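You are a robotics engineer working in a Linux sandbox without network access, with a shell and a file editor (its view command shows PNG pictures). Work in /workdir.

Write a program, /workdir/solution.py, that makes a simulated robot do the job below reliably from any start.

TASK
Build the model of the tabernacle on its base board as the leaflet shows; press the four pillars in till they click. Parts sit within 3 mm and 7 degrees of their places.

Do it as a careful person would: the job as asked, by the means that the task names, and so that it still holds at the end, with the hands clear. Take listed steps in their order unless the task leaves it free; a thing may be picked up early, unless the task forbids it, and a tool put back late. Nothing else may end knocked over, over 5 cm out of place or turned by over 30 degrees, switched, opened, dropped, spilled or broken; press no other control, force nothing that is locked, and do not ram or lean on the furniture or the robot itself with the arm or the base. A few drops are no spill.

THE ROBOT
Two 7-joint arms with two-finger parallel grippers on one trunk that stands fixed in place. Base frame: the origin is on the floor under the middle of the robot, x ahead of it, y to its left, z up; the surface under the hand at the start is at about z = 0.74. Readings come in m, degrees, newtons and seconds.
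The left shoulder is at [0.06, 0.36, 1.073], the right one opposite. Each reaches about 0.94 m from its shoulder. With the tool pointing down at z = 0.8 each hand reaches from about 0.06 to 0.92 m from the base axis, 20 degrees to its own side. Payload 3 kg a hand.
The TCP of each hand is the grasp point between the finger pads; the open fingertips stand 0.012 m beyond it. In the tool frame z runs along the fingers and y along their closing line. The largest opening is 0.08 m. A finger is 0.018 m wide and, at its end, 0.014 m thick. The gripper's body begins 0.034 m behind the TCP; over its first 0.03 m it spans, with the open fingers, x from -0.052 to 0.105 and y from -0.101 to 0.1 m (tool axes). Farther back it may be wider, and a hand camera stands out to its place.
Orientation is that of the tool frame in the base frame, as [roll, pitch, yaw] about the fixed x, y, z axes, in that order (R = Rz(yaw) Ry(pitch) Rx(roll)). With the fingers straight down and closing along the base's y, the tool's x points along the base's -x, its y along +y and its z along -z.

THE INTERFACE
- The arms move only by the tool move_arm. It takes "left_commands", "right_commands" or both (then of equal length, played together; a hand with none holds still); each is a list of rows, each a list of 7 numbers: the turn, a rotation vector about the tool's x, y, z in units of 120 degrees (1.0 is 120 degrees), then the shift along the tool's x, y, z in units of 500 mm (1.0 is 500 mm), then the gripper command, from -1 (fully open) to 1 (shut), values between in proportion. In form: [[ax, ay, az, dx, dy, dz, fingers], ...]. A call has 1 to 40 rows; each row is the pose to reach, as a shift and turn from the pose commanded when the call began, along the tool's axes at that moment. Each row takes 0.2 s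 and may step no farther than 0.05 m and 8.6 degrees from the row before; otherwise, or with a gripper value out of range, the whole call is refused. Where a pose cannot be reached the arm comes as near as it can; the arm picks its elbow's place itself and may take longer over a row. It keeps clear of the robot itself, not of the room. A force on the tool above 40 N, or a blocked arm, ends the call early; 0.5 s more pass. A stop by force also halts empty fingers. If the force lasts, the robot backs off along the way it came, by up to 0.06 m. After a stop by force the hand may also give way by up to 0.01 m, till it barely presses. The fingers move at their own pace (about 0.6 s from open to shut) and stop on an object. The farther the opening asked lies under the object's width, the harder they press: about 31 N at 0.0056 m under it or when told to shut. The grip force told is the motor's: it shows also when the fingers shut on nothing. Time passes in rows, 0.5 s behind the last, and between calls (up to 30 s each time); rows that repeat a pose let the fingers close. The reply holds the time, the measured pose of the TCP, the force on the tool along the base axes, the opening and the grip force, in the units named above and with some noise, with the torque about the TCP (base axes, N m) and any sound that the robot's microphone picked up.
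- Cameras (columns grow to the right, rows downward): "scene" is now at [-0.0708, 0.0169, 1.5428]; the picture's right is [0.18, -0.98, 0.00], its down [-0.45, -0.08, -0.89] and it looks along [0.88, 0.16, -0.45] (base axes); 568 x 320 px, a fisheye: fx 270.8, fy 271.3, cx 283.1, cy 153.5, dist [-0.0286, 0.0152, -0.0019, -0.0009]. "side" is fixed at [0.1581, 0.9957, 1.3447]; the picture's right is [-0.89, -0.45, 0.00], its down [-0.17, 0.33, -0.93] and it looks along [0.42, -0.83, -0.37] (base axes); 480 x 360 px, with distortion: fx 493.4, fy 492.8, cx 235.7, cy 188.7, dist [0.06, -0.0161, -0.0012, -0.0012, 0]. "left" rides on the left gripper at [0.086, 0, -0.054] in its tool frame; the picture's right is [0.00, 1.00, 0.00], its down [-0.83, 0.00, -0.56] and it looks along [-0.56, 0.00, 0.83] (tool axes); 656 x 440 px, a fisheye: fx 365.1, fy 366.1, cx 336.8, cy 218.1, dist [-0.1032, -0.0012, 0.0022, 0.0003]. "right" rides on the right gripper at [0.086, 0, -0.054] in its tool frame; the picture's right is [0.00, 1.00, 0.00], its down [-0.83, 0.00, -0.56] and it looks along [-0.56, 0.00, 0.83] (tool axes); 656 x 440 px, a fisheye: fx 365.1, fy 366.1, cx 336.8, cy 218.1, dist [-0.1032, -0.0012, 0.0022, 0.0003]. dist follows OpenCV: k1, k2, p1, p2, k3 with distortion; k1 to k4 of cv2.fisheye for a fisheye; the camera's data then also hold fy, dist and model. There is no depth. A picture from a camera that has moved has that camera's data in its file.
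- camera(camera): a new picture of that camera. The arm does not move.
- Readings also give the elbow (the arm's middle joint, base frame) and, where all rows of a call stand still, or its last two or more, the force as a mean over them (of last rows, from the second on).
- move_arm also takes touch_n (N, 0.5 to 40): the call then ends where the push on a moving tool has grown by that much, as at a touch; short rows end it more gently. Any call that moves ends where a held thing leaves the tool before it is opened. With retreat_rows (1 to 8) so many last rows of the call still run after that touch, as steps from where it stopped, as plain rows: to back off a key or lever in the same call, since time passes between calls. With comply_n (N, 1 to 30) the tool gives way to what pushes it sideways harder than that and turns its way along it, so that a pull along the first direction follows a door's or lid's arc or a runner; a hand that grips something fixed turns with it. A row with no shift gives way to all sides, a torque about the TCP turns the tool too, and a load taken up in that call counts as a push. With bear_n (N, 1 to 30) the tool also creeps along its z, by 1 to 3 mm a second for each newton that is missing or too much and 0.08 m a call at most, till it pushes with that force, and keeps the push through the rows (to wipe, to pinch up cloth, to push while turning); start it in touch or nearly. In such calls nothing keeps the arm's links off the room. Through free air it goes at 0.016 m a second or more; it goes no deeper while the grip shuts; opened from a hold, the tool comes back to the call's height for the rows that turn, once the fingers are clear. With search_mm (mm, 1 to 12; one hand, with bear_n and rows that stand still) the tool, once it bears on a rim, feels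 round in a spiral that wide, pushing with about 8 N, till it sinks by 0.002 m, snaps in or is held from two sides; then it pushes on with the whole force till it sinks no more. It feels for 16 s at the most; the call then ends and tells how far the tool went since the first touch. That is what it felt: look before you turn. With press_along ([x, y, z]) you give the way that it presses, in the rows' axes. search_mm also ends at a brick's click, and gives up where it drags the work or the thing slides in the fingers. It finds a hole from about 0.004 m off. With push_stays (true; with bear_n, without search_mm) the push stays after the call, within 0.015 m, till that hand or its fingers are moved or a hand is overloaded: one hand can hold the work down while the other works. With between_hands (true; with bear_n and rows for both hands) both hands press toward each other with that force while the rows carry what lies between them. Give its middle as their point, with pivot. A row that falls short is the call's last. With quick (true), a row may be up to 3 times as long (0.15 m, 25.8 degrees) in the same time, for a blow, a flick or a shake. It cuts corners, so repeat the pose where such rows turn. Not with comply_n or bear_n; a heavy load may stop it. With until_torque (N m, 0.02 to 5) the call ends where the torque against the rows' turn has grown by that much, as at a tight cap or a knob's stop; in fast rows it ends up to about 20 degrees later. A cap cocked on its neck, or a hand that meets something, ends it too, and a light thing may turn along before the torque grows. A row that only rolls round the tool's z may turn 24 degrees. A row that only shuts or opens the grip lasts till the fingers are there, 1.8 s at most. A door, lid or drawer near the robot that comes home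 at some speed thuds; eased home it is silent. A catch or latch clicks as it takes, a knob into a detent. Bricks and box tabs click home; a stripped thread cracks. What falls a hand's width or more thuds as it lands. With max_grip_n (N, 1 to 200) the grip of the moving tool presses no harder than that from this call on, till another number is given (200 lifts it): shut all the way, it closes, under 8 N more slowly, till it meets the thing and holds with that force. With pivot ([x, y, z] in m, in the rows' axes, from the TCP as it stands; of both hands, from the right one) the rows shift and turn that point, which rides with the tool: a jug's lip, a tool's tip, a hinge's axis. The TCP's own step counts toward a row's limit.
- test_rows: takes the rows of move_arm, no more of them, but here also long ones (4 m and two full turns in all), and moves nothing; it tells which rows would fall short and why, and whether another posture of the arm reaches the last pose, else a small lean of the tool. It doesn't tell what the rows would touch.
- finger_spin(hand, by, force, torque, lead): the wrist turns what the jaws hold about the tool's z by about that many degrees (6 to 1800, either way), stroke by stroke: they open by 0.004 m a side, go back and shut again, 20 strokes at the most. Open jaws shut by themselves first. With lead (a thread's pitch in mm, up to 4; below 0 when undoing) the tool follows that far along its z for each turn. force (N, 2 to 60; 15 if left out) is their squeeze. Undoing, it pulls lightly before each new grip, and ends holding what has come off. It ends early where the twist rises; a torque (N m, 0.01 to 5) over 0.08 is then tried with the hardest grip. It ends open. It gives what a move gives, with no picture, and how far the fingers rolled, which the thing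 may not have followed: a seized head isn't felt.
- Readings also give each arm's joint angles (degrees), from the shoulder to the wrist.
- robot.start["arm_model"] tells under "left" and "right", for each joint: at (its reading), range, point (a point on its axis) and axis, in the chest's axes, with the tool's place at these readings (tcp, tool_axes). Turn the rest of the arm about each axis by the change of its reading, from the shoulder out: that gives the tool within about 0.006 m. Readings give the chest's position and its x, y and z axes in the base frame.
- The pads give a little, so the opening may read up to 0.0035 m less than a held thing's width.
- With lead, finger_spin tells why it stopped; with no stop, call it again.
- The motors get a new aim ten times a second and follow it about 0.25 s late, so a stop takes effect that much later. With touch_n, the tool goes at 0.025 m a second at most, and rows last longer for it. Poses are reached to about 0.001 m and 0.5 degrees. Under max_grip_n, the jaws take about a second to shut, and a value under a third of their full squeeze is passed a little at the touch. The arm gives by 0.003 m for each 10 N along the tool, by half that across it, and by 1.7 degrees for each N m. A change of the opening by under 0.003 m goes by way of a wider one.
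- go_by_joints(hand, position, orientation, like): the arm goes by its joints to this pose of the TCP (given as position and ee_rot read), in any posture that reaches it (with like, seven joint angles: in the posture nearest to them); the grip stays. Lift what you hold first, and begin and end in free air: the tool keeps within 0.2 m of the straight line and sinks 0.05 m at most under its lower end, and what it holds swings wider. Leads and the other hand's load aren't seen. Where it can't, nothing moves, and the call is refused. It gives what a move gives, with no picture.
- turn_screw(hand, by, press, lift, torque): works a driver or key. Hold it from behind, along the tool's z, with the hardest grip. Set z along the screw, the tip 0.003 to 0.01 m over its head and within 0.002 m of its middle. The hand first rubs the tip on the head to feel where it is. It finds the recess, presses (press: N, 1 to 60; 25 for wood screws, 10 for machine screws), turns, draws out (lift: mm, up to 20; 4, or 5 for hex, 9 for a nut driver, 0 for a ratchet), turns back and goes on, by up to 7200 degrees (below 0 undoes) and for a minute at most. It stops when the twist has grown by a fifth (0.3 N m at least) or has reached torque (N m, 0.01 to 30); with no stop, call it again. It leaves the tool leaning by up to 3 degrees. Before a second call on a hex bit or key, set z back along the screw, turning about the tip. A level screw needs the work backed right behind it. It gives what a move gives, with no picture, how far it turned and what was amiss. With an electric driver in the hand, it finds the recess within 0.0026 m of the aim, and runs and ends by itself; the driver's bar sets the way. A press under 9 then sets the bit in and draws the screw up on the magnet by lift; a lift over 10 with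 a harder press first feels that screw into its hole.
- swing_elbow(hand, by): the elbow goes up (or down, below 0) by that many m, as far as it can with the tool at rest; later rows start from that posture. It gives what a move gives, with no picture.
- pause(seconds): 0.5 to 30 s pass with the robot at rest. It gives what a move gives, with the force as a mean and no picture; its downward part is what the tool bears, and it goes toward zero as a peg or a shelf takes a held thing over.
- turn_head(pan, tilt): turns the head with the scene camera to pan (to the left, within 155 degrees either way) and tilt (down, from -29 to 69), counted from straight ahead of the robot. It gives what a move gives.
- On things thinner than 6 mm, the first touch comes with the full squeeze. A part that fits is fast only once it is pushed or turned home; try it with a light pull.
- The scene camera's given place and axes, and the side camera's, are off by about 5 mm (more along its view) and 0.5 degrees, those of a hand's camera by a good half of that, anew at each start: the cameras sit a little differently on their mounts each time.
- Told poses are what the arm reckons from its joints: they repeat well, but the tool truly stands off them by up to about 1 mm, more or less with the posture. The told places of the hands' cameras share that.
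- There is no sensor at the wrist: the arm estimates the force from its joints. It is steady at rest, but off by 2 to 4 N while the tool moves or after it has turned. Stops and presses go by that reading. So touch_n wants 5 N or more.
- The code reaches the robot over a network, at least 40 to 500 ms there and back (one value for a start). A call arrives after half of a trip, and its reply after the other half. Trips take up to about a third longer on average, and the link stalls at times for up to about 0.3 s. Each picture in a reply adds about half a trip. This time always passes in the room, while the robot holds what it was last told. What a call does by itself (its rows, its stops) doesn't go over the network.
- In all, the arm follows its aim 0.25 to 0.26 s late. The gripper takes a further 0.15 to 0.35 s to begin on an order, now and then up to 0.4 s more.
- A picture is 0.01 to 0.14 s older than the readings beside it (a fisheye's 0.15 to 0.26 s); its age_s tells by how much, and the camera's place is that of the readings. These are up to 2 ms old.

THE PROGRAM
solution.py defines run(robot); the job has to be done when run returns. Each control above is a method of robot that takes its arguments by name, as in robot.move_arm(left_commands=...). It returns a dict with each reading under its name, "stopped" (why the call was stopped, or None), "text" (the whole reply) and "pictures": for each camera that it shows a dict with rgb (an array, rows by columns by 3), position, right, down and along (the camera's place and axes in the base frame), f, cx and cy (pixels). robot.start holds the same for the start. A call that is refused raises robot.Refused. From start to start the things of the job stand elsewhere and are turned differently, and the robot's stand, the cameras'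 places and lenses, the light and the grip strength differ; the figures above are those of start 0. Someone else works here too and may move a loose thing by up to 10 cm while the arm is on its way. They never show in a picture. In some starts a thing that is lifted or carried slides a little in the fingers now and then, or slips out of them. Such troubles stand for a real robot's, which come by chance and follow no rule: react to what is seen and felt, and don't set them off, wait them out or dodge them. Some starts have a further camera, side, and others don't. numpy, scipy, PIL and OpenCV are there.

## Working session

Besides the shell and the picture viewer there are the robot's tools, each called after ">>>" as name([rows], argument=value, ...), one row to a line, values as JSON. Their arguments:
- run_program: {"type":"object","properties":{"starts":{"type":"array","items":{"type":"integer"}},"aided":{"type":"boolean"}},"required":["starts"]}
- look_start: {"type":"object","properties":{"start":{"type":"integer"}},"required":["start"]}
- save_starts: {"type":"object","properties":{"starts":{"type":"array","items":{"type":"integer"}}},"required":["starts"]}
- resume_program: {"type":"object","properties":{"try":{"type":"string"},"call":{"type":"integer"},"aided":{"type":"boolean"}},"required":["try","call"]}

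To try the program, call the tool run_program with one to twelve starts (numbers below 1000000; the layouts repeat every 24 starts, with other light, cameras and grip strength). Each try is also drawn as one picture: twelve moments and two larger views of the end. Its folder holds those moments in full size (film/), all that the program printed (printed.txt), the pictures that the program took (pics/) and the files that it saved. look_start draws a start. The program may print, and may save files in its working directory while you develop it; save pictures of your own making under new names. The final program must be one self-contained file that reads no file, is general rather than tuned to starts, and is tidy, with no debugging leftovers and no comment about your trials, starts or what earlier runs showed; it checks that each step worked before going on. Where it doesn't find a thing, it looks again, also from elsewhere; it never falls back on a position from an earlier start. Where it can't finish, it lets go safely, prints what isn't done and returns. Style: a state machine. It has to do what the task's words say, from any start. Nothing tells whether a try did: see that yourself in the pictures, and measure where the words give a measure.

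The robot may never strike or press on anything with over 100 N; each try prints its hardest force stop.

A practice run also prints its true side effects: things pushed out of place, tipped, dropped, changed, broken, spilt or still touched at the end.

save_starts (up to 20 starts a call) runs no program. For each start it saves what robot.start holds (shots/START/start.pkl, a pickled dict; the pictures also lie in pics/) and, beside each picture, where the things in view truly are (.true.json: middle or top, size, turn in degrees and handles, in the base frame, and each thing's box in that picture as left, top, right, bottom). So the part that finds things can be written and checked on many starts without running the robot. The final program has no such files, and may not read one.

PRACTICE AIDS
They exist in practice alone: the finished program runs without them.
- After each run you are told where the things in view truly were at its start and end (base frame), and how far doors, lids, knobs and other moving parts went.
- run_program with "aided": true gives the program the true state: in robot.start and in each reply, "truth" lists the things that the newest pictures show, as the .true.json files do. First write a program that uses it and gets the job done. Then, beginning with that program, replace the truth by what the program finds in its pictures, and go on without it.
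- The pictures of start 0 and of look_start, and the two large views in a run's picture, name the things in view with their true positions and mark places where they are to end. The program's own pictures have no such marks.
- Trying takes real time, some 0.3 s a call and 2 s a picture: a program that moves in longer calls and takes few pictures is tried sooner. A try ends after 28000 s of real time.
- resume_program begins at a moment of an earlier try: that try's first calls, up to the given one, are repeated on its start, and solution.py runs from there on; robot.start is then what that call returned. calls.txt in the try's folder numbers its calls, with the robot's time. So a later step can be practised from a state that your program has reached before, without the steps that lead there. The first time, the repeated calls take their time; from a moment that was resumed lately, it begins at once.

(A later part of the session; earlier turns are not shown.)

```bash
cd /workdir && cat src/e_scene.py src/f_arm.py
```

```text
# ---------------------------------------------------------------- what is known of the scene

ON_TOP = shift(z=TABLE_TOP)
ON_TABLE = spread_of((4, 4, 0.7), (0.2, 0.2, 8))
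FALLEN = spread_of((3, 3, 1.5), (5, 5, 8))
IN_HOST = spread_of((2, 2, 0.5), (3, 3, 2))
SEATED = spread_of((1, 1, 0.3), (0.4, 0.4, 2))
IN_RACK = spread_of((1.5, 0.5, 0.5), (2, 0.1, 0.7))
LOADS = {BOARD: [], LEAFLET: [], RACK: list(zip(RACK_LOAD, RACK_SPOTS)), HOLDER: [(PILLAR, spot) for spot in HOLDER_SPOTS]}
BRIGHT = {PAINT[paint] for paint in ('gold', 'bronze', 'flame', 'water', 'red', 'purple')}
LANDMARKS = {BOARD: (['wood'], BOARD_TOP), RACK: (['grey', 'gold', 'red', 'purple'], 30), HOLDER: (['grey', 'gold'], 19)}


class Thing:
    """A thing on the table. Its host is what it stands in, and its place is set once it is known to sit in the model.

    Grips that have failed on it are kept, so that others are tried first.
    """

    def __init__(self, kind, pose, host=None):
        self.kind, self.pose, self.host, self.place = kind, pose, host, None
        self.home, self.detours, self.failed_grips = pose, 0, []

    @property
    def seat(self):
        return self.place and self.place.seat

    @property
    def fallen(self):
        """Whether it is neither in a host nor upright on the table."""
        return not self.host and (lean_of(self.pose) > 5 or abs(self.pose[2, 3] - TABLE_TOP) > 4 * MM)

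    @property
    def body(self):
        return Body(self.kind.shape, self.pose)

    @property
    def boxes(self):
        return self.kind.boxes.at(self.pose)

    @property
    def root(self):
        return self.host.root if self.host else self

    def rides_on(self, other):
        return self is other or (self.host is not None and self.host.rides_on(other))


class Scene:
    """The table, the fixed things round it and the things on it. A thing that is lost or in a hand has no pose."""

    def __init__(self):
        self.top, self.low, self.high, self.things = TABLE_TOP, None, None, []
        self.table, self.room = None, Boxes.of([])
        self.unknown = Boxes.of([(800, 0, 600, 1600, 0, TABLE_TOP / MM + 100)])

    def all(self, kind):
        return [thing for thing in self.things if thing.kind is kind]

    def one(self, kind):
        return next(iter(self.all(kind)), None)

    def present(self, without=()):
        return [thing for thing in self.things if thing.pose is not None and thing not in without]

    def riders(self, thing):
        return [other for other in self.present() if other.rides_on(thing)]

    def bodies(self, without=()):
        return [thing.body for thing in self.present(without)] + [self.table]

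    def obstacles(self, without=()):
        placed = (thing.boxes if thing.kind is LEAFLET else thing.boxes.columns() for thing in self.present(without))
        return sum(placed, self.room + self.unknown)

    def move(self, thing, pose):
        """Gives a thing a new pose, and all that rides on it with it."""
        change = nudge(six_of(pose @ inverse(thing.pose)))
        for other in self.riders(thing):
            other.pose = change @ other.pose

    @contextlib.contextmanager
    def supposing(self, thing, pose):
        before = [(other, other.pose) for other in self.riders(thing)]
        self.move(thing, pose)
        yield
        for other, pose in before:
            other.pose = pose

    def inside(self, points, margin=0.0):
        return np.all((points[..., :2] > self.low + margin) & (points[..., :2] < self.high - margin), -1)

    def evidence(self, views, without=()):
        bodies = self.bodies(without)
        return [Evidence(view, bodies) for view in views]

    def confirm(self, views, thing, reach=5, more=()):
        """Refines the pose of a thing, and first that of what it stands in; says whether it is seen about there."""
        if thing.host and not self.confirm(views, thing.host, reach, more) and thing.host.host is None:
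            return False
        return self.refine(views, thing, reach, more)

    def refine(self, views, thing, reach=5, more=()):
        """Refines the pose of one thing; a panel may lean either way in its groove of the rack."""
        kind, start, others = thing.kind, thing.place.pose if thing.place else thing.pose, self.bodies([thing]) + list(more)
        if thing.host and thing.host.kind is RACK:
            starts = [upright(*start[:3, 3], yaw_of(start)) @ turn('x', lean) for lean in (0, -4, 4)] if reach > 3 else [start]
            fit = max((Fit(views, Body(kind.shape, pose), others, IN_RACK, 2.5) for pose in starts), key=lambda fit: fit.quality)
        elif thing.host:
            fit = best_fit(views, Body(kind.shape, start), others, SEATED if thing.place else IN_HOST, reach)
        elif thing.fallen:
            fit = best_fit(views, thing.body, others, FALLEN, reach, shift(*thing.body.centre))
        else:
            if kind in FURNITURE and reach > 3:
                yaws = yaw_of(start) + kind.yaws(15 if kind.round else 9) - (0 if kind.round else 180 / kind.turns)
                match = locate(self.evidence(views, [thing]), kind.shape, start[:3, 3], ON_TOP, yaws, 0.012)
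                if match.share < 0.1:
                    return False
                start, reach = match.pose, 2.5
            fit = best_fit(views, Body(kind.shape, start), others, ON_TABLE, reach)
        if thing.place and fit.hidden:
            return True
        if fit.quality > 0.25:
            self.move(thing, fit.pose)
        return fit.quality > 0.25

    def sits(self, views, thing, pose):
        """Whether the views show a thing at this pose in its seat about as well as at any pose near it, or hide it there."""
        body, others = Body(thing.kind.shape, pose), self.bodies([thing])
        seated = Fit(views, body, others, SEATED, 1.8)
        if seated.quality > 0.6 or seated.hidden:
            return True
        return seated.quality > max(0.25, best_fit(views, body, others, IN_HOST * (1, 1, 6, 2, 2, 2), 4).quality - 0.15)

    def likeness(self, views, thing, pose, frame, more):
        """How well the views agree with a thing and all that rides on it at about this pose, or tilted about the frame."""
        with self.supposing(thing, pose):
            return Fit(views, thing.body, self.bodies([thing]) + more, FALLEN, 4, frame).quality

    def find_table(self, views):
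        """Finds the table top. The room's wall stands at its right edge, and unknown things on the table to its left."""
        evidence = [Evidence(view, []) for view in views]
        plans = [Plan(evidence, self.top, [PAINT[paint] for paint in paints]) for paints in (['table'], ['table', 'warm table'])]
        blue, bluish = (plan.patches(cv2.medianBlur(plan.gain, 5) > 0.22) for plan in plans)
        if not blue:
            return False
        outline = np.concatenate(blue + [max(bluish, key=lambda patch: cv2.contourArea(np.float32(patch)))])
        self.low, self.high = outline.min(0), outline.max(0)
        (front, right), (_, left), top = self.low / MM, self.high / MM, self.top / MM
        slab = (front + 260, (left + right) / 2, 520, left - right, top - 30, top)
        self.table = Body(Shape(block(*slab, 'table'), 1.0), np.eye(4))
        self.room = Boxes.of([slab, (front + 200, left + 400, 600, 800, top - 30, top),
                              (600, right - 107, 1600, 200, 0, 2500), (front - 500, right - 70, 740, 200, 0, 2500),
                              (front + 625, 0, 200, 2000, 0, 2500)])
        plan = Plan(evidence, self.top, [PAINT['paper']])
        beside = (Plan.POINTS[..., 1] > self.high[1] + 0.02) & (Plan.POINTS[..., 0] > self.low[0] - 0.02)
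        for patch in plan.patches(beside & (plan.count > 0) & (plan.gain < 0.15)):
            low, high = patch.min(0) / MM, patch.max(0) / MM
            self.room += Boxes.of([(*(low + high) / 2, *(high - low), top, top + 100)])
        return bool(np.all(self.high - self.low > (0.15, 0.7)))

    def find_stand(self, views, kind):
        """Finds the board, the rack or the holder, with all that it carries, by its paints, its silhouette and its edges."""
        stand = self.one(kind)
        riders = self.riders(stand) if stand else []
        loads = [(thing.kind, inverse(stand.pose) @ thing.pose) for thing in riders if thing is not stand] if stand else LOADS[kind]
        shape, evidence, (paints, height) = loaded(kind, loads), self.evidence(views, riders), LANDMARKS[kind]
        plan = Plan(evidence, self.top + height * MM, [PAINT[paint] for paint in paints])
        matches = [locate(evidence, shape, place, ON_TOP, np.arange(0, 360 / (1 if stand else kind.turns), 8), 0.4 * shape.radius)
                   for place in plan.peaks(1.2 * shape.radius, 3, self.inside(Plan.POINTS))]
        best = max(matches, key=lambda match: match.gain, default=None)
        if best is None or best.share < 0.15:
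            return False
        if not stand:
            stand = Thing(kind, best.pose)
            self.things += [stand] + [Thing(load, best.pose @ spot, stand) for load, spot in loads]
        fits = []
        for yaw in (0, 180) if kind is BOARD else (0,):
            self.move(stand, best.pose @ turn('z', yaw))
            fits.append(Fit(views, stand.body, self.bodies([stand]), ON_TABLE, 8))
        self.move(stand, max(fits, key=lambda fit: fit.quality).pose)
        return True

    def find_leaflet(self, views):
        """Finds the leaflet by its foot: the long line behind the board where the table ends and white paper begins."""
        board, leaflet = self.one(BOARD), self.one(LEAFLET)
        evidence = [Evidence(view, [board.body]) for view in views]
        blue, white = (Plan(evidence, self.top, [PAINT[paint]]).gain > 0.2 for paint in ('table', 'paper'))
        line = Plan.POINTS[np.roll(blue, 1, 0) & np.roll(white, -1, 0) & self.inside(Plan.POINTS, 0.03)]
        line = line[(line[:, 0] > board.pose[0, 3]) & (np.abs(line[:, 1] - board.pose[1, 3]) < 0.3)]
        if len(line) < 60:
            return False
        line = line[np.abs(line[:, 0] - np.median(line[:, 0])) < 0.012]
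        slope, offset = np.polyfit(line[:, 1], line[:, 0], 1)
        middles = np.percentile(line[:, 1], (1, 99)) + np.array([1, -1]) * LEAFLET.shape.high[1]
        bodies = [Body(LEAFLET.shape, upright(offset + slope * y, y, self.top, -np.degrees(slope))) for y in middles]
        fit = max((Fit(views, body, self.bodies([leaflet]), ON_TABLE, 8) for body in bodies), key=lambda fit: fit.quality)
        if fit.quality < 0.3:
            return False
        if leaflet:
            leaflet.pose = fit.pose
        else:
            self.things.append(Thing(LEAFLET, fit.pose))
        return True

    def find_furniture(self, views):
        """Gives each small part that is missing the likeliest of the unexplained patches on the table."""
        missing = [thing for thing in self.things if thing.kind in FURNITURE and thing.pose is None]
        evidence = self.evidence(views)
        paints = {solid.paint for thing in missing for solid in thing.kind.shape.solids} & BRIGHT
        places = Plan(evidence, self.top + 0.012, paints).peaks(0.03, len(missing) + 4, self.inside(Plan.POINTS, -0.005))
        matches = [(thing, match_resting(evidence, thing.kind.shape, place, ON_TOP, thing.kind.yaws(15), 0.016))
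                   for thing in missing for place in places]
        for thing, match in sorted(matches, key=lambda pair: -pair[1].gain):
            if match.share < 0.12 or thing.pose is not None:
                continue
            if all(np.linalg.norm(match.pose[:2, 3] - other.pose[:2, 3]) > 0.022 for other in self.present()):
                thing.pose = locate(evidence, thing.kind.shape, match.pose[:3, 3], ON_TOP, thing.kind.yaws(15), 0.008).pose

    def strays(self, evidence, kind):
        """The places of unexplained patches with the colours of a kind, on the table and at the height of the board."""
        paints, size = {solid.paint for solid in kind.shape.solids} & BRIGHT, max(0.03, kind.shape.radius)
        plans = [Plan(evidence, self.top + height, paints) for height in (0.008, 0.027)]
        plans[0].gain = np.where(self.over_board(Plan.POINTS), plans[1].gain, plans[0].gain)
        return plans[0].peaks(size, 3, self.inside(Plan.POINTS, -0.005))

    def over_board(self, points, margin=0.0):
        board = self.one(BOARD).pose
        return np.all(np.abs((points[..., :2] - board[:2, 3]) @ board[:2, :2]) < BOARD.shape.high[:2] + margin, -1)

    def recognise(self, views, thing, near, goals):
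        """Finds how a part stands or lies near a place: on the table, on the board, or at one of the goals."""
        evidence, others, kind, shape = self.evidence(views), self.bodies(), thing.kind, thing.kind.shape
        guesses = [(Match(evidence, shape, apply(goal.pose, shape.centre), [goal.pose[:3, :3]], 2 * MM), goal.host)
                   for goal in goals if np.linalg.norm(goal.pose[:2, 3] - near[:2]) < 0.1]
        for place in [place for place in self.strays(evidence, kind) if np.linalg.norm((place - near)[:2]) < 0.09][:2]:
            floors = [0] * bool(not self.over_board(place, -0.012)) + [BOARD_TOP * MM] * bool(self.over_board(place, 0.012))
            for floor, rest in itertools.product(floors, rests_of(kind)):
                yaws = kind.yaws(15) if lean_of(rest) < 5 else np.arange(0, 360, 15)
                guesses.append((locate(evidence, shape, place, shift(z=self.top + floor) @ rest, yaws, 0.012 + 0.3 * shape.radius), None))
        guesses = sorted((guess for guess in guesses if guess[0].share > 0.12), key=lambda guess: -guess[0].gain)
        best = 0.35
        for match, host in guesses[:8]:
            body = Body(shape, match.pose)
            fit = best_fit(views, body, others, FALLEN, 3, shift(*body.centre))
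            score = fit.quality * (match.gain / guesses[0][0].gain) ** 0.5 + 0.08 * (lean_of(match.pose) < 5)
            if score > best:
                best, thing.pose, thing.host = score, fit.pose, host
        if thing.pose is not None and not thing.host and lean_of(thing.pose) < 8 and abs(thing.pose[2, 3] - self.top) < 3 * MM:
            thing.pose = upright(*thing.pose[:2, 3], self.top, yaw_of(thing.pose))


# ---------------------------------------------------------------- the arms

class Kinematics:
    """Where an arm's links are at given joint angles (in radians), and the angles that reach a pose."""

    SEEDS = np.radians([[swing, 35, twist - 0.8 * swing, 110, 0, 40, roll]
                        for swing in (-10, 15, 40, 60) for twist in (0, 20) for roll in (-160, -90, 0, 80)])
    RADII = np.array([65, 65, 70, 70, 70, 60, 60]) * MM

    def __init__(self, start, side):
        model, chest = start['arm_model'][side], np.array(start['chest position'])
        self.at, self.limits = np.radians(model['at']), np.radians(model['range']) + (0.06, -0.06)
        self.points, self.axes = np.array(model['point']) + chest, unit(np.array(model['axis']))
        self.crosses = [np.cross(np.eye(3), axis) for axis in self.axes]
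        self.tool = shift(*model['tcp'] + chest)
        self.tool[:3, :3] = Rotation.from_matrix(np.transpose(model['tool_axes'])).as_matrix()
        self.inward = 1 if side == 'right' else -1

    def forward(self, joints):
        """For rows of joint angles: the tool's poses, and the joints' points and axes."""
        poses, points, axes = np.tile(np.eye(4), (len(joints), 1, 1)), [], []
        for point, axis, cross, angle in zip(self.points, self.axes, self.crosses, (joints - self.at).T[..., None, None]):
            points.append(poses[:, :3, :3] @ point + poses[:, :3, 3])
            axes.append(poses[:, :3, :3] @ axis)
            poses[:, :3, :3] = poses[:, :3, :3] @ (np.eye(3) + np.sin(angle) * cross + (1 - np.cos(angle)) * (cross @ cross))
            poses[:, :3, 3] = points[-1] - poses[:, :3, :3] @ point
        return poses @ self.tool, np.stack(points, 1), np.stack(axes, 1)

    def solve(self, target, joints, any_roll=False):
        """Those solutions for the pose that are found from these rows of joint angles.

        With any_roll, the last joint stops at its limit where the pose asks for more.
        """
        limits = np.r_[self.limits[:6], [(-np.inf, np.inf)]] if any_roll else self.limits
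        for _ in range(30):
            poses, points, axes = self.forward(joints)
            twist = Rotation.from_matrix(target[:3, :3] @ poses[:, :3, :3].transpose(0, 2, 1)).as_rotvec()
            errors = np.c_[target[:3, 3] - poses[:, :3, 3], 0.3 * twist]
            reached = np.linalg.norm(errors, axis=1) < 0.3 * MM
            if reached.all():
                break
            slopes = np.concatenate([np.cross(axes, poses[:, None, :3, 3] - points), 0.3 * axes], 2)
            steps = (slopes @ np.linalg.solve(slopes.transpose(0, 2, 1) @ slopes + 2e-4 * np.eye(6), errors[..., None]))[..., 0]
            joints = np.clip(joints + steps / np.maximum(1, np.abs(steps).max(1, keepdims=True) / 0.4), *limits.T)
        return np.clip(joints[reached], *self.limits.T)

    def clearance(self, joints, obstacles):
        """For rows of joint angles, how far the links from the elbow to the wrist stay from the obstacles."""
        _, points, axes = self.forward(joints)
        elbow, wrist = points[:, 3], points[:, 4]
        balls = [elbow + 0.055 * axes[:, 3], elbow - 0.055 * axes[:, 3]] + [elbow + k * (wrist - elbow) for k in (0.25, 0.5, 0.75)]
        balls += [wrist, wrist + 0.15 * (elbow - wrist) + 0.075 * self.inward * axes[:, 5]]
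        return (obstacles.distance(np.stack(balls, 1)) - self.RADII).min(1)

    def posture(self, target, obstacles, near=None):
        """A plain posture for the pose that keeps off the obstacles and the joints' limits, or None."""
        joints = self.solve(target, self.SEEDS if near is None else np.r_[self.SEEDS, near[None]])
        if not len(joints):
            return None
        room = self.clearance(joints, obstacles)
        slack = np.minimum(joints - self.limits[:, 0], self.limits[:, 1] - joints).min(1)
        cost = 0.3 * np.abs(joints[:, 4]) + 0.2 * np.abs(joints[:, 2]) + 15 * (0.08 - room).clip(0) + 3 * (0.15 - slack).clip(0)
        cost += 0 if near is None else 0.1 * np.abs(joints - near).sum(1)
        best = np.argmin(cost + 100 * (room < 0.012))
        return joints[best] if room[best] >= 0.012 else None

    def stretch(self, tools):
        """About how far the wrist is from the shoulder at these tool poses; 0.719 m is the most there is."""
        along = tools[..., :3, 2]
        sight = tools[..., :3, 3] - 0.207 * along - self.points[0]
        ahead = np.sum(sight * along, -1)
        return np.hypot(ahead, np.sqrt(np.sum(sight ** 2, -1) - ahead ** 2) - 0.088)

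    def roll(self, tools):
        """About how far the last joint is from the middle of its range at these tool poses, in degrees."""
        along = tools[..., :3, 2]
        across = np.cross(UP, tools[..., :3, 3] - 0.207 * along - self.points[0])
        angle = np.arctan2(np.sum(across * tools[..., :3, 0], -1), np.sum(across * tools[..., :3, 1], -1))
        return (np.degrees(self.inward * angle - self.limits[6].mean()) + 180) % 360 - 180


class Dropped(Exception):
    """What the hand held has left it."""


class Blocked(Exception):
    """A move could not be made as planned."""


class Arm:
    """One arm with its hand and camera.

    While it holds a thing, width is that thing's width between the pads. Snaps and pops are added to the list of sounds.
    """

    def __init__(self, robot, side, sounds):
        self.robot, self.side, self.kinematics = robot, side, Kinematics(robot.start, side)
        self.mount, self.balances = np.eye(4), []
        self.opening, self.width, self.sounds = WIDEST, None, sounds
        self.rest = shift(0.40, -0.35 * self.kinematics.inward, 1.07) @ DOWN
        self.read(robot.start)

    def read(self, reply):
        self.pose = shift(*reply[f'{self.side}_position'])
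        self.pose[:3, :3] = Rotation.from_euler('xyz', reply[f'{self.side}_ee_rot'], degrees=True).as_matrix()
        self.joints = np.radians(reply[f'{self.side}_joint angles'])
        self.gap, self.force = reply[f'{self.side}_finger_gap'], np.array(reply[f'{self.side}_ft_force'])
        self.stopped = reply.get('stopped')
        heard = ' '.join(line for line in reply.get('text', '').splitlines() if line.startswith('heard'))
        self.sounds += re.findall('snap|pop', heard.replace('click', 'snap'))
        if self.width and ('left the tool' in (self.stopped or '') or self.gap < 0.3 * self.width):
            self.width = None
            raise Dropped

    def send(self, sixes, **options):
        rows = [[*map(float, six[3:] / 120), *map(float, six[:3] / 0.5), 1 - 2 * self.opening / WIDEST] for six in sixes]
        self.read(self.robot.move_arm(**{f'{self.side}_commands': rows}, **options))

    def step(self, target, speed=0.1, **options):
        """One straight move toward the pose at a speed in m/s, eased unless it feels its way; says whether it ran to its end."""
        six = six_of(inverse(self.pose) @ target)
        count = int(min(38, max(np.linalg.norm(six[:3]) / (0.2 * speed), np.linalg.norm(six[3:]) / 5))) + 1
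        parts = np.minimum(1, np.arange(1, count + 2) / count)
        self.send(np.outer(parts if options else parts ** 2 * (3 - 2 * parts), six), **options)
        return not self.stopped

    def move(self, target, speed=0.1, point=None):
        """Goes straight to the pose. The arm stands in steps of 1 mm; it tries for the best one for a point of the tool."""
        for within in (2, 2, 2) if point is None else (0.35, 0.5, 0.6, 0.7, 0.8):
            if not self.step(target, speed):
                raise Blocked(self.stopped)
            miss = (self.pose - target)[:3] @ np.r_[np.zeros(3) if point is None else point, 1] / MM
            if max(np.hypot(*miss[:2]), abs(miss[2]) - 0.5, apart(self.pose, target)[1] - 0.5) < within:
                return
        if np.linalg.norm(miss) > 3:
            raise Blocked('the pose is out of reach')

    def feel(self, target, force=7.0, speed=0.012):
        """Goes straight toward the pose till it is there or something is firmly in the way; tells how far short it is."""
        for _ in range(8):
            before = self.pose
            if not self.step(target, speed, touch_n=force) and 'blocked' in self.stopped:
                raise Blocked(self.stopped)
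            if not self.stopped or apart(before, self.pose)[0] < 0.5 * MM:
                break
        return apart(self.pose, target)[0]

    def swing(self, target, joints, splits=2):
        """Turns the joints evenly to a posture; where the robot refuses, it goes there in halves."""
        angles = Rotation.from_matrix(target[:3, :3]).as_euler('xyz', degrees=True)
        try:
            self.read(self.robot.go_by_joints(hand=self.side, position=target[:3, 3].tolist(), orientation=angles.tolist(),
                                              like=np.degrees(joints).tolist()))
        except self.robot.Refused as refusal:
            if not splits:
                raise Blocked(str(refusal))
            half = (self.joints + joints) / 2
            self.swing(self.kinematics.forward(half[None])[0][0], half, splits - 1)
            self.swing(target, joints, splits - 1)
        if self.stopped:
            raise Blocked(self.stopped)

    def open(self, gap):
        before, self.opening, self.width = self.opening, min(gap, WIDEST), None
        if self.opening != before:
            self.send([np.zeros(6)] * 3)

    def shut(self, least, most):
        """Closes on a thing, and says whether one of a width in this range is held."""
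        self.opening = 0.0
        self.send([np.zeros(6)] * 4)
        self.width = self.gap if max(least - 3 * MM, 1.5 * MM) < self.gap < most + 2 * MM else None
        return self.width is not None

    def look(self):
        self.read(self.robot.pause(seconds=0.5))
        picture = self.robot.camera(camera=self.side)['pictures'][self.side]
        gains = balance_of(View(self.side, picture, self.pose, self.gap, self.mount, 1)) if len(self.balances) < 5 else None
        self.balances += [] if gains is None else [gains]
        return View(self.side, picture, self.pose, self.gap, self.mount, np.median(self.balances or [np.ones(3)], 0))
```

```bash
cd /workdir && cat dev/ed.py dev/build.py dev/lg.py dev/sum.py dev/lib.py dev/pics.py dev/x15.py dev/t45.py
```

```text
def sub(path,a,b,cnt=1):
    path='/workdir/'+(path if '/' in path else __import__('glob').glob('/workdir/src/'+path+'*')[0][9:])
    s=open(path).read(); assert a in s,(path,a); open(path,'w').write(s.replace(a,b,cnt))
# build.py [dev [run call [experiment.py]]]
import sys,glob,pickle,base64
src=''.join(open(f).read() for f in sorted(glob.glob('/workdir/src/*.py')))
if len(sys.argv)>1:
    res=None
    if len(sys.argv)>3:
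        d=pickle.load(open('/workdir/runs/'+sys.argv[2]+'/dump.pkl','rb'))['ckpt']; c=max(k for k in d if k<=int(sys.argv[3]))
        res=(c,base64.b64encode(pickle.dumps(d[c])).decode()); print('resume at call',c)
    src+='\nRESUME=%r\n'%(res,)+open('/workdir/dev/wrap.py').read()
    if len(sys.argv)>4: src+='\n'+open(sys.argv[4]).read()+'\nBuilder.run=experiment\n'
open('/workdir/solution.py','w').write(src); compile(src,'s','exec')
# lg.py run [from_call] [to_call] [mode]: compact log. mode s = summary, f = full
import sys,glob,re
f=('/workdir/runs/'+sys.argv[1])+'/log.txt'
a=int(sys.argv[2]) if len(sys.argv)>2 else 0; b=int(sys.argv[3]) if len(sys.argv)>3 else 10**9; mode=sys.argv[4] if len(sys.argv)>4 else 's'
call=0; out=''
def sq(l): return re.sub(r'\s+',' ',l).replace('[ ','[').replace(' ]',']').replace('-0. ','0 ').replace('0. ','0 ').replace('-0.]','0]').replace('0.]','0]').strip()
for l in open(f):
    l=l.rstrip(); m=re.match(r'([A-Z_]+) call (\d+)',l)
    if m: call=int(m.group(2))
    if not a<=call<=b: continue
    if 'changed by as much' in l and 'heard' not in l: continue
    l=re.sub(r'stopped: stopped in row.*?(heard|$)',lambda m:('touch ' if 'changed by' in m.group(0) else m.group(0)[9:90]+' ')+m.group(1),l)
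    if mode=='f':
        if m: out+='\n'+m.group(1)+' %d'%call
        elif l.startswith('   pic'): out+=' |p'+l.split()[1]
        else: out+=' '+sq(l).replace('fit ','').replace('base board','B')+';'
    else:
        if '=>' in l: w=sq(l); out+='\n%d '%call+re.sub(r' open.*','',w[3:])
        elif 'feel' in l: out+=' '+sq(l)[8:].split(' F')[0]
        elif 'SETBACK' in l or 'REFUSED' in l or 'Error' in l: out+=' !!'+sq(l)
        elif 'heard' in l or 'stopped' in l: out+=' <'+sq(l).replace('move_arm ','').replace('stopped: ','')+'>'
        elif m and m.group(1) in('SEARCH','RECOVER','INSPECT'): out+=' '+m.group(1)+str(call)
print(out)
# sum.py prefix: setbacks and ending of each run
import sys,glob,re
for r in sorted(glob.glob('/workdir/runs/'+sys.argv[1]+'_*')):
    L=open(r+'/log.txt').read(); n=len(re.findall('^INSERT',L,re.M))
    print(r.split('/')[-1],'inserts',n,'|',open(r+'/printed.txt').read().replace('\n',' | ')[:900])
import glob,pickle,os,time
_root=os.path.dirname(os.path.dirname(os.path.abspath(__file__)))
for _f in sorted(glob.glob(_root+'/src/*.py')): exec(compile(open(_f).read(),_f,'exec'))
np.set_printoptions(precision=3, suppress=True, linewidth=200)
def pose_of(p,R):
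    T=np.eye(4); T[:3,:3]=R; T[:3,3]=p; return T
def view_of(s,mount=np.eye(4),bal=1): return View(s["side"],s["pic"],pose_of(s["p"],s["R"]),s.get("gap",0.08),mount,bal)
def draw(view,outs,poses,sc=2.5,crop=None,gain=1.2):
    im=np.clip(view.rgb*gain,0,255).astype(np.uint8)[...,::-1]
    x0,y0=0,0
    if crop is not None:
        x0,y0,x1,y1=crop; im=cv2.copyMakeBorder(im,300,300,300,300,0)[y0+300:y1+300,x0+300:x1+300]
    im=cv2.resize(im,None,fx=sc,fy=sc,interpolation=cv2.INTER_CUBIC)
    for o,P in zip(outs,poses):
        if not len(o.index): continue
        px=view.project(apply(P,o.points)); m=o.misses(inverse(view.pose)@P)
        for p,w,mm in zip(px,o.weight,m):
            c=(0,255,0) if (w>0 and abs(mm)<1) else (0,0,255)
            cv2.circle(im,tuple(int(round(v*16)) for v in (p-[x0,y0]+0.5)*sc-0.5),16,c,-1,cv2.LINE_AA,4)
    return im
def tile(ims,cols):
    h=max(i.shape[0] for i in ims); w=max(i.shape[1] for i in ims); rows=-(-len(ims)//cols)
    M=np.zeros((rows*h,cols*w,3),np.uint8)
    for k,i in enumerate(ims): M[(k//cols)*h:(k//cols)*h+i.shape[0],(k%cols)*w:(k%cols)*w+i.shape[1]]=i
    return M
def repoint(solids,origin):
    # sample points of a re-dimensioned shape
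    E=[[(a,b) for a,b,*_ in s.edges()] for s in solids]
    A=np.array([E[int(i)][int(n)][0] for i,n,_ in origin]); B=np.array([E[int(i)][int(n)][1] for i,n,_ in origin])
    return A+(B-A)*origin[:,2:3]
exec(open(_root+'/dev/truth.py').read())
KINDS={k.name:k for k in (BOARD,RACK,HOLDER,LEAFLET,PILLAR)+FURNITURE+WALLS+CURTAINS}
_D={}
def load_dump(run):
    if run not in _D:
        d=pickle.load(open(('/workdir/runs/'+run)+'/dump.pkl','rb'))
        for s in d['shots']: s['pic']['rgb']=cv2.imdecode(s['pic']['rgb'],1)
        _D[run]=d
    return _D[run]
def place_of(t,seat):
    return min((Goal(seat.spot@turn('z',y),t.host,seat.depth,seat) for y in np.arange(0,360,360/t.kind.turns)),key=lambda g:apart(g.pose,t.pose)[1])
def scene_of(d):
    sc=Scene(); seats=leaflet_seats()
    if d['low'] is None: return sc
    sc.low,sc.high=d['low'],d['high']; sc.room=Boxes(*d['room']); sc.unknown=Boxes.of([])
    c=sc.room.frames[0,:3,3]*1e3; h=sc.room.halves[0]*1e3
    sc.table=Body(Shape(block(c[0],c[1],2*h[0],2*h[1],c[2]-h[2],c[2]+h[2],'table'),1.0),np.eye(4))
    sc.things[:]=[Thing(KINDS[t[0]],t[1]) for t in d['things']]
    for t,(k,p,h,s,home,det) in zip(sc.things,d['things']):
        t.host=None if h is None else sc.things[h]; t.home=home; t.detours=det
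    for t,(k,p,h,s,home,det) in zip(sc.things,d['things']):
        if s is not None: t.place=place_of(t,seats[s])
    return sc
def shot_view(run,i):
    D=load_dump(run); s=D['shots'][i]; k=0 if s['side']=='right' else 1
    return view_of(s,D['end']['mounts'][k],np.median(D['end']['bal'][k] or [np.ones(3)],0))
_M=pickle.load(open('/workdir/dev/mounts.pkl','rb')) if os.path.exists('/workdir/dev/mounts.pkl') else {}
def shot_view(run,i):
    D=load_dump(run); s=D['shots'][i]; k=0 if s['side']=='right' else 1
    return view_of(s,_M.get(run,D['end']['mounts'])[k],np.median(D['end']['bal'][k] or [np.ones(3)],0))
# pics.py run "indices" [cols] [scale] [o] : montage of dumped shots; o = overlay the model as known AFTER that shot
import sys; sys.path.insert(0,'dev')
from lib import *
run=sys.argv[1]; D=load_dump(run); idx=list(eval(sys.argv[2]+',')); idx=[i for x in idx for i in (x if hasattr(x,'__iter__') else [x])]
cols=int(sys.argv[3]) if len(sys.argv)>3 else 3; sc_=float(sys.argv[4]) if len(sys.argv)>4 else 1; ims=[]
for i in idx:
    if i>=len(D['shots']): break
    v=shot_view(run,i); s=D['shots'][i]; outs=[];poses=[]
    if len(sys.argv)>5:
        st=s['state'] if sys.argv[5]=='b' else (D['shots'][i+1]['state'] if i+1<len(D['shots']) else D['end']); sc=scene_of(st); B=[t.body for t in sc.present()]
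        if st['held'] is not None: B.append(Body(sc.things[st['move']['thing']].kind.shape,v.tool@st['held']))
        for b in B: outs.append(Outline(v,b,[x for x in B if x is not b]+[v.hand,sc.table]).search(b.pose,2)); poses.append(b.pose)
    im=np.ascontiguousarray(draw(v,outs,poses,sc_)); cv2.putText(im,'%d %s c%d'%(i,s['tag'],s['call']),(5,18),0,0.6,(0,255,255),2); ims.append(im)
cv2.imwrite('v/m.png',tile(ims,cols))
def experiment(b):
    st=State.CHOOSE; uw=Builder.unwedge; Builder.unwedge=lambda s,r: None; n=0
    while True:
        if st is State.LIFT:
            n+=1
            if n==2: Builder.unwedge=uw
        st=getattr(b,st.value)()
        if st is State.CARRY or n>2: break
    print(st,n)
import sys; sys.path.insert(0,'dev')
from t42 import *
np.set_printoptions(precision=1)
for n,h in list(enumerate(H))[int(sys.argv[1])::2]:
    kind=KINDS[h['kind']]; taken=inverse(h['grip']); first=True; pre=None
    out='%d %s %s%s s%d T%s'%(n,h['run'][9:],h['side'][0],h['kind'][0],round(slant(h)),'' if h['truth'] is None else dev_of(h,h['truth'])); nch=0
    for l in h['looks'][1:]:
        v=view_of(l['shot'],l['mount'],l['bal']); sc=scene_of(l['state'])
        if l['shot']['tag']=='insert' and pre is None: pre=taken
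        P=by_planks(v,Body(kind.shape,v.tool@taken),sc.bodies(),0 if first else 3)
        new=inverse(v.tool)@P; ch=apart(new,taken)[0]>1e-5 or apart(new,taken)[1]>0.01; nch+=ch and not first; first=False
        out+=' %s'%l['shot']['tag'][0]+(str(dev_of(h,new)) if ch else '')
        taken=new
    err=np.zeros(3) if h['truth'] is None else dev_of(h,pre)-dev_of(h,h['truth'])
    print('%.2f %d'%(err[0],nch),out.replace('  ',' ').replace('[ ','[').replace(' ]',']').replace('-0. ','0 ').replace('0. ','0 ').replace('-0.]','0]').replace('0.]','0]'),flush=True)
```

```bash
cd /workdir && cat src/b_kit.py
```

```text
# ---------------------------------------------------------------- the kit

SIGNS = (-1, 1)
CORNERS = tuple(itertools.product(SIGNS, SIGNS))
BOARD_TOP, RECESS_FLOOR, SLOT_TOP, BAR, PIN_TIP = 19, 15, 30, 64, 91.5
SOCKETS = [(u, 46 * v) for u in (-82, 58) for v in SIGNS]
SLOTS = [(-126, 46 * v, 55.7, 12.6) for v in SIGNS] + [(-12, 46 * v, 107.7, 12.6) for v in SIGNS] + [(-164, 0, 12.6, 75.4)]
RACK_PITCH, RACK_FLOOR = 35, 5


class Kind:
    """A sort of thing.

    It has a look (solids), boxes that enclose it (x, y, long, wide, z0, z1), grips (the point between the pads, the
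    direction of the closing line, the width there) and the number of ways it can be turned about z and be the same.
    """

    def __init__(self, name, solids, boxes, grips=(), rough=(), turns=2, spacing=1.2, least=1):
        self.name, self.shape, self.grips, self.turns = name, Shape(solids, spacing * MM, least), grips, turns
        self.boxes, self.rough = Boxes.of(boxes), rough
        self.round = turns > 4
        self.height = self.shape.high[2]

    def alike(self, pose):
        """The poses in which it is the same as in this one."""
        return [pose @ turn('z', yaw) for yaw in np.arange(0, 360, 360 / self.turns)]

    def yaws(self, step):
        """Turns about z that differ in how they look."""
        return np.arange(0, 360 / self.turns, step)


@functools.lru_cache(maxsize=None)
def rests_of(kind):
    """The poses in which a kind can stand or lie on the floor z = 0, but for a turn about z."""
    shape, rests = kind.shape, []
    corners = shape.corners - np.average(shape.centres, 0, [ConvexHull(solid.corners).volume for solid in shape.solids])
    for normal in sorted(ConvexHull(corners).equations[:, :3], key=lambda normal: normal[2]):
        azimuth = 0 if kind.round else np.degrees(np.arctan2(normal[1], normal[0]))
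        pose = turn('y', np.degrees(np.arccos(np.clip(-normal[2], -1, 1)))) @ turn('z', -azimuth)
        level, *rocked = (-apply(turn(axis, angle) @ pose, corners)[:, 2].min()
                          for axis, angle in (('x', 0), ('x', -4), ('x', 4), ('y', -4), ('y', 4)))
        if min(rocked) > level - 0.05 * MM and all(same[2, :3] @ rest[2, :3] < 0.98 for rest in rests for same in kind.alike(pose)):
            rests.append(shift(z=-apply(pose, shape.corners)[:, 2].min()) @ pose)
    return rests


def squarely(z, along_x, along_y):
    return [((0, 0, z), 0, along_x), ((0, 0, z), 90, along_y)]


def anywhere(z, width, step=15):
    return [((0, 0, z), direction, width) for direction in range(0, 180, step)]


def askew(z):
    return [(roll, z) for roll in (-20, -10, 0, 10, 20)]


def horns(offset, z0, z1, paint):
    return [s for a, b in CORNERS for s in lathe(a * offset, b * offset, [(1.7, z0), (0.5, z1)], paint, 10)]


def make_board():
    solids = block(0, 0, 364, 150, 3, BOARD_TOP, 'wood') + spot(97.4, 0, 10.2, BOARD_TOP, 'recess')
    for recess in ((-126, 0, 19.5, 31.5), (-52, 0, 15.3, 15.3), (4.2, 20, 30.2, 17.5), (4, -20, 23.3, 15.3),
                   (149.8, 0, 42.4, 42.4)):
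        solids += patch(*recess, BOARD_TOP, 'recess')
    for u, v, long, wide in SLOTS:
        inner = np.array([long - 7, wide - 7])
        solids += block(u, v, long, wide, BOARD_TOP, SLOT_TOP - 1.5, 'hidden') + patch(u, v, *inner, SLOT_TOP - 1.5, 'hole')
        solids += fence(u, v, (long, wide), inner, inner + 3, SLOT_TOP - 1.5, SLOT_TOP, 'silver')
    for u, v in SOCKETS:
        solids += block(u, v, 17.8, 17.8, BOARD_TOP, SLOT_TOP - 0.5, 'recess') + patch(u, v, 17.8, 17.8, SLOT_TOP - 0.5, 'silver')
    boxes = [(0, 0, 364, 150, 0, BOARD_TOP)] + [(*slot, 0, SLOT_TOP) for slot in SLOTS]
    boxes += [(u, v, 18, 18, 0, SLOT_TOP) for u, v in SOCKETS]
    grips = [((u, 46 * v, 28), 90, 12.6) for u in (-31, -12, 30) for v in SIGNS]
    return Kind('base board', solids, boxes, grips, turns=1, spacing=3)


def make_rack():
    """The rack is too wide to hold; its grip puts the open fingers before its front end, to push it."""
    gaps = [(k * RACK_PITCH, 5.7 if k < 2 else 3.9) for k in range(-3, 4)]
    stops = [-121] + [x + side * gap / 2 for x, gap in gaps for side in SIGNS] + [121]
    solids = block(0, 0, 242, 90, 0, RACK_FLOOR, 'grey')
    for a, b in zip(stops[::2], stops[1::2]):
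        solids += block((a + b) / 2, 0, b - a, 90, RACK_FLOOR, 13, 'grey')
    for x, gap in gaps:
        solids += block(x, 0, gap, 89.9, RACK_FLOOR, 12.9, 'hole')
    return Kind('panel rack', solids, [(0, 0, 242, 90, 0, 13)], [((-134, 0, 11), 90, 36)], turns=1, spacing=4)


def make_holder():
    solids = block(0, 0, 76, 76, 0, 19.5, 'grey')
    for a, b in CORNERS:
        solids += spot(21 * a, 21 * b, 7.6, 19.5, 'hole')
    return Kind('pillar holder', solids, [(0, 0, 76, 76, 0, 19.5)], turns=4, spacing=3)


def make_leaflet():
    """The leaflet leans back from its foot. Its grips put the fingers beside an edge, to push it."""
    lean = turn('y', 23.5)
    sheet = block(0.75, 0, 1.5, 422, 1, 350, 'paper') + block(0, 0, 0.2, 402, 12, 340, 'unknown')
    solids = [solid.at(lean) for solid in sheet] + block(96, 0, 188, 422, 0, 2, 'paper')
    grips = [((0.435 * z - 3, 241 * side, z), 90, 0) for side in SIGNS for z in (90, 150)]
    kind = Kind('leaflet', solids, [(110, 0, 110, 424, 0, 115), (96, 0, 188, 424, 0, 2)], grips, turns=1, spacing=4)
    kind.boxes += Boxes.of([(30, 0, 60, 424, 0, 355)]).at(lean)
    return kind


def make_altar():
    solids = block(0, 0, 40, 40, 0, 21.8, 'bronze') + fence(0, 0, (40, 40), (29.6, 29.6), (29.6, 29.6), 21.8, 29, 'bronze')
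    boxes = [(0, 0, 40, 40, 0, 29)] + [(17.8 * a, 17.8 * b, 3.6, 3.6, 29, 34) for a, b in CORNERS]
    return Kind('bronze altar', solids + horns(17.8, 29, 33.5, 'bronze'), boxes, squarely(17, 40, 40), askew(22), turns=4)


def make_foot():
    solids = lathe(0, 0, [(9, 0), (9, 12.9), (6.6, 17), (7, 19.2), (2.9, 19.2), (2.9, 24.3), (1.9, 25.5)], 'bronze')
    return Kind('laver foot', solids, [(0, 0, 17, 17, 0, 19), (0, 0, 6, 6, 19, 26)], anywhere(12, 18), askew(13), turns=24)


def make_lampstand():
    solids = block(0, 0, 22, 14, 0, 14, 'gold') + lathe(0, 0, [(3.5, 14), (1.6, 19), (1.6, 44.7)], 'gold', 12)
    for k in range(-3, 4):
        solids += lathe(6 * k, 0, [(2.1, 44.7), (2.1, 48.5)], 'gold', 12)
    for k in (1, 2, 3):
        arc = [(6 * k * np.cos(a), 0, 39 - 6 * k * np.sin(a)) for a in np.linspace(0, np.pi, 2 * k + 3)]
        path = [(6 * k, 0, 44.7)] + arc + [(-6 * k, 0, 44.7)]
        for a, b in zip(path, path[1:]):
            solids += rod(a, b, 1.4, 'gold')
    return Kind('lampstand', solids, [(0, 0, 22, 14, 0, 14), (0, 0, 40, 4.2, 14, 49)], [((0, 0, 36), 90, 4)], [(0, 40)])


def make_showbread():
    solids = block(0, 0, 28, 16, 0, 5.7, 'gold') + block(0, 0, 30, 18, 15.4, 22.2, 'gold')
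    for a, b in CORNERS:
        solids += block(11.5 * a, 5.5 * b, 3.8, 3.8, 5.7, 15.4, 'gold')
    for a in SIGNS:
        solids += lathe(7 * a, 0, [(5.4, 22.2), (5.4, 30.3)], 'bread')
    boxes = [(0, 0, 30, 18, 0, 22.2), (0, 0, 25, 11, 22, 31)]
    return Kind('showbread table', solids, boxes, squarely(15, 30, 18) + [((0, 0, 22), 90, 18)], [(0, 21)])


def make_incense():
    solids = block(0, 0, 14, 14, 0, 26.6, 'gold') + block(0, 0, 16, 16, 26.6, 30.1, 'gold') + horns(6, 30.1, 34.5, 'gold')
    return Kind('incense altar', solids, [(0, 0, 16, 16, 0, 35)], squarely(22, 16, 16), [(0, 26)], turns=4)


def make_ark():
    solids = block(0, 0, 18, 30, 0, 11.6, 'gold') + fence(0, 0, (18, 30), (13, 24.2), (13, 24.2), 11.6, 25, 'gold')
    for a in SIGNS:
        solids += rod((10.2 * a, -27, 8.1), (10.2 * a, 27, 8.1), 1.3, 'gold')
    boxes = [(0, 0, 18, 30, 0, 25)] + [(10.2 * a, 0, 2.6, 54, 6.8, 9.4) for a in SIGNS]
    return Kind('ark', solids, boxes, squarely(17, 18, 30) + [((0, 0, 20), 0, 18)], askew(21))


def make_grate():
    solids = block(0, 0, 28, 28, 0, 5.1, 'coal') + lathe(0, 0, [(8.1, 5.1), (8.1, 19.1), (0.6, 27.7)], 'flame')
    return Kind('fire grate', solids, [(0, 0, 28, 28, 0, 5.1), (0, 0, 15, 15, 5, 28)], anywhere(15, 16.2), askew(16), turns=4)


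def make_basin():
    solids = lathe(0, 0, [(7.8, 0), (13.1, 4.2), (16.1, 8.7), (16.1, 16)], 'bronze', 32)
    solids += hoop(14.6, 16.1, 16, 17.6, 'bronze') + spot(0, 0, 14.6, 16, 'water')
    return Kind('laver basin', solids, [(0, 0, 32, 20, 0, 17.6), (0, 0, 20, 32, 0, 17.6)], anywhere(10, 32.2), askew(14), turns=24)


def make_lid():
    solids = block(0, 0, 10.7, 22.4, 0, 6.7, 'gold') + block(0, 0, 18, 30, 6.7, 9.7, 'gold')
    for b in SIGNS:
        solids += lathe(0, 10.3 * b, [(3.7, 9.7), (2.5, 19.4), (1.8, 21), (1, 24)], 'gold', 12)
    for a, b in CORNERS:
        tip = [(x, y, 25.2 + (4.5 - b * y) / 4) for x, y, _ in rectangle(4.6 * a, 4.5 * b, 2.2, 6.9, 0)]
        solids.append(Solid(rectangle(4.6 * a, 9.4 * b, 2.2, 6.9, 9.7), tip, 'gold'))
    grips = [((0, 0, z), 0, 11.4) for z in (17, 19.5)]
    return Kind('ark lid', solids, [(0, 0, 18, 30, 0, 9.7), (0, 0, 11.4, 28, 9.7, 26)], grips, [(0, 10.5)])


def make_pillar():
    profile = [(2.6, 0), (3.9, 1.9), (3.9, 9.8), (6, 9.8), (6, 73), (7.4, 78), (7.4, 79.5), (2.6, 79.5), (2.6, 88), (0.9, 91.5)]
    boxes = [(0, 0, 12, 12, 0, 73), (0, 0, 14, 14, 73, 80), (0, 0, 5, 5, 80, 92)]
    return Kind('pillar', lathe(0, 0, profile, 'gold'), boxes, anywhere(64, 14), turns=24, spacing=1.5)


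def make_wall(name, length):
    solids = block(0, 0, length - 8, 5, 0, 10, 'gold') + block(0, 0, length, 4.6, 10, 75.6, 'gold')
    return Kind(name, solids, [(0, 0, length, 4.5, 0, 76)], [((0, 0, z), 90, 4.5) for z in (56, 62)], spacing=2, least=10)


def make_curtain(name, paint):
    solids = block(0, 0, 70, 2.9, 0, 64, paint) + block(0, 0, 112, 14, 64, 70.5, paint)
    for a in SIGNS:
        solids += spot(46 * a, 0, 3.2, 70.5, 'hole')
    return Kind(name, solids, [(0, 0, 70, 2.9, 0, 64), (0, 0, 112, 14, 64, 70.5)], [((0, 0, 63), 90, 14)], spacing=2, least=6)


BOARD, RACK, HOLDER, LEAFLET = make_board(), make_rack(), make_holder(), make_leaflet()
ALTAR, FOOT, LAMPSTAND, SHOWBREAD = make_altar(), make_foot(), make_lampstand(), make_showbread()
INCENSE, ARK, GRATE, BASIN, LID, PILLAR = make_incense(), make_ark(), make_grate(), make_basin(), make_lid(), make_pillar()
SHORT_WALL, LONG_WALL, END_WALL = make_wall('short wall', 56), make_wall('long wall', 108), make_wall('end wall', 76)
SCREEN, VEIL = make_curtain('red screen', 'red'), make_curtain('purple veil', 'purple')
FURNITURE = (ALTAR, FOOT, LAMPSTAND, SHOWBREAD, INCENSE, ARK, GRATE, BASIN, LID)
WALLS, CURTAINS = (SHORT_WALL, LONG_WALL, END_WALL), (SCREEN, VEIL)
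PUSHED = (RACK, LEAFLET)
RACK_LOAD = (SHORT_WALL, LONG_WALL, END_WALL, SHORT_WALL, LONG_WALL, VEIL, SCREEN)


def spot_on(x, y, z, yaw=0):
    return upright(x * MM, y * MM, z * MM, yaw)


RACK_SPOTS = [spot_on(k * RACK_PITCH, 0, RACK_FLOOR, 90) for k in range(-3, 4)]
HOLDER_SPOTS = [spot_on(21 * a, 21 * b, 2) for a, b in CORNERS]


class Seat:
    """A place for a part: the leaflet's step, what goes there, on which kind of host, where on it and how deep it goes in."""

    def __init__(self, step, kind, host, spot, depth):
        self.step, self.kind, self.host, self.spot, self.depth = step, kind, host, spot, depth * MM


def leaflet_seats():
    """The seats in the leaflet's order; within a step the far and the low parts come first."""
    recesses = ((ALTAR, 149.8, 0), (FOOT, 97.4, 0), (SHOWBREAD, 4.2, 20), (INCENSE, -52, 0), (ARK, -126, 0), (LAMPSTAND, 4, -20))
    seats = [Seat(2, kind, BOARD, spot_on(u, v, RECESS_FLOOR), 4) for kind, u, v in recesses]
    seats += [Seat(3, GRATE, ALTAR, spot_on(0, 0, 21.8), 7.2), Seat(3, BASIN, FOOT, spot_on(0, 0, 19.2), 6.3),
              Seat(3, LID, ARK, spot_on(0, 0, 18.3), 6.7)]
    seats += [Seat(4, PILLAR, BOARD, spot_on(u, v, 18.3), 11) for u, v in sorted(SOCKETS, key=lambda place: -place[1])]
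    seats += [Seat(5, kind, BOARD, spot_on(u, v, 20, yaw), 10) for kind, u, v, yaw in (
        (SHORT_WALL, -126, 46, 0), (LONG_WALL, -12, 46, 0), (END_WALL, -164, 0, 90), (SHORT_WALL, -126, -46, 0),
        (LONG_WALL, -12, -46, 0))]
    return seats + [Seat(6, kind, BOARD, spot_on(u, 0, 33.8, 90), 12) for kind, u in ((SCREEN, 58), (VEIL, -82))]


def loaded(kind, loads):
    """The shape of a kind with things at its spots."""
    solids = [solid.at(spot) for load, spot in loads for solid in load.shape.solids]
    return Shape(kind.shape.solids + solids, 1.0)


# ---------------------------------------------------------------- the hand

PAD_POINT, FINGERTIP, WIDEST = 7 * MM, 12 * MM, 80 * MM
CAMERA_AT, CAMERA_SLANT = np.array([86, 0, -54]) * MM, 34
DOWN = turn('y', 180)
HAND = Boxes.of([(0, 0, 48, 202, -50, -34), (0, 0, 64, 206, -150, -50), (-39, 0, 26, 36, -82, -42), (92, 0, 42, 44, -90, -44),
                 (60, 0, 60, 44, -110, -80), (0, 0, 92, 92, -290, -150)])
PAD_EDGES = np.array([point for side in SIGNS for k in np.linspace(-5, 5, 12)
                      for point in ((9, side * 49.35, 2 + k), (k, side * 49.4, -4.75))]) * MM
PAD_ALONG, PAD_OUTWARD = np.tile([(0, 0, 1), (1, 0, 0)], (24, 1)), np.sign(PAD_EDGES) * (0, 1, 0)


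def finger_boxes(gap):
    return Boxes.of([(0, side * (gap / MM + inner + outer) / 2, wide, outer - inner, z0, z1) for side in SIGNS
                     for wide, inner, outer, z0, z1 in ((18, 0, 14.1, -8, 12), (19, 3, 20, -15, -8), (21, 6, 26.5, -34, -15))])


@functools.lru_cache(maxsize=None)
def hand_shape(gap):
    """What the hand hides from its camera at an opening in mm."""
    solids = block(0, 0, 41, 208, -100, -34, 'hidden')
    for side in SIGNS:
        rings = [rectangle(0, side * (gap / 2 + (inner + outer) / 2), wide, outer - inner, z) for z, wide, inner, outer in (
            (12.5, 18.5, -0.3, 15), (-8, 18.5, -0.3, 17), (-8.5, 18.5, 4, 17), (-22, 22, 8, 27.5), (-34, 22, 8, 27.5))]
        solids += [Solid(a, b, 'hidden') for a, b in zip(rings, rings[1:])]
    return Shape(solids, 1.0)
```

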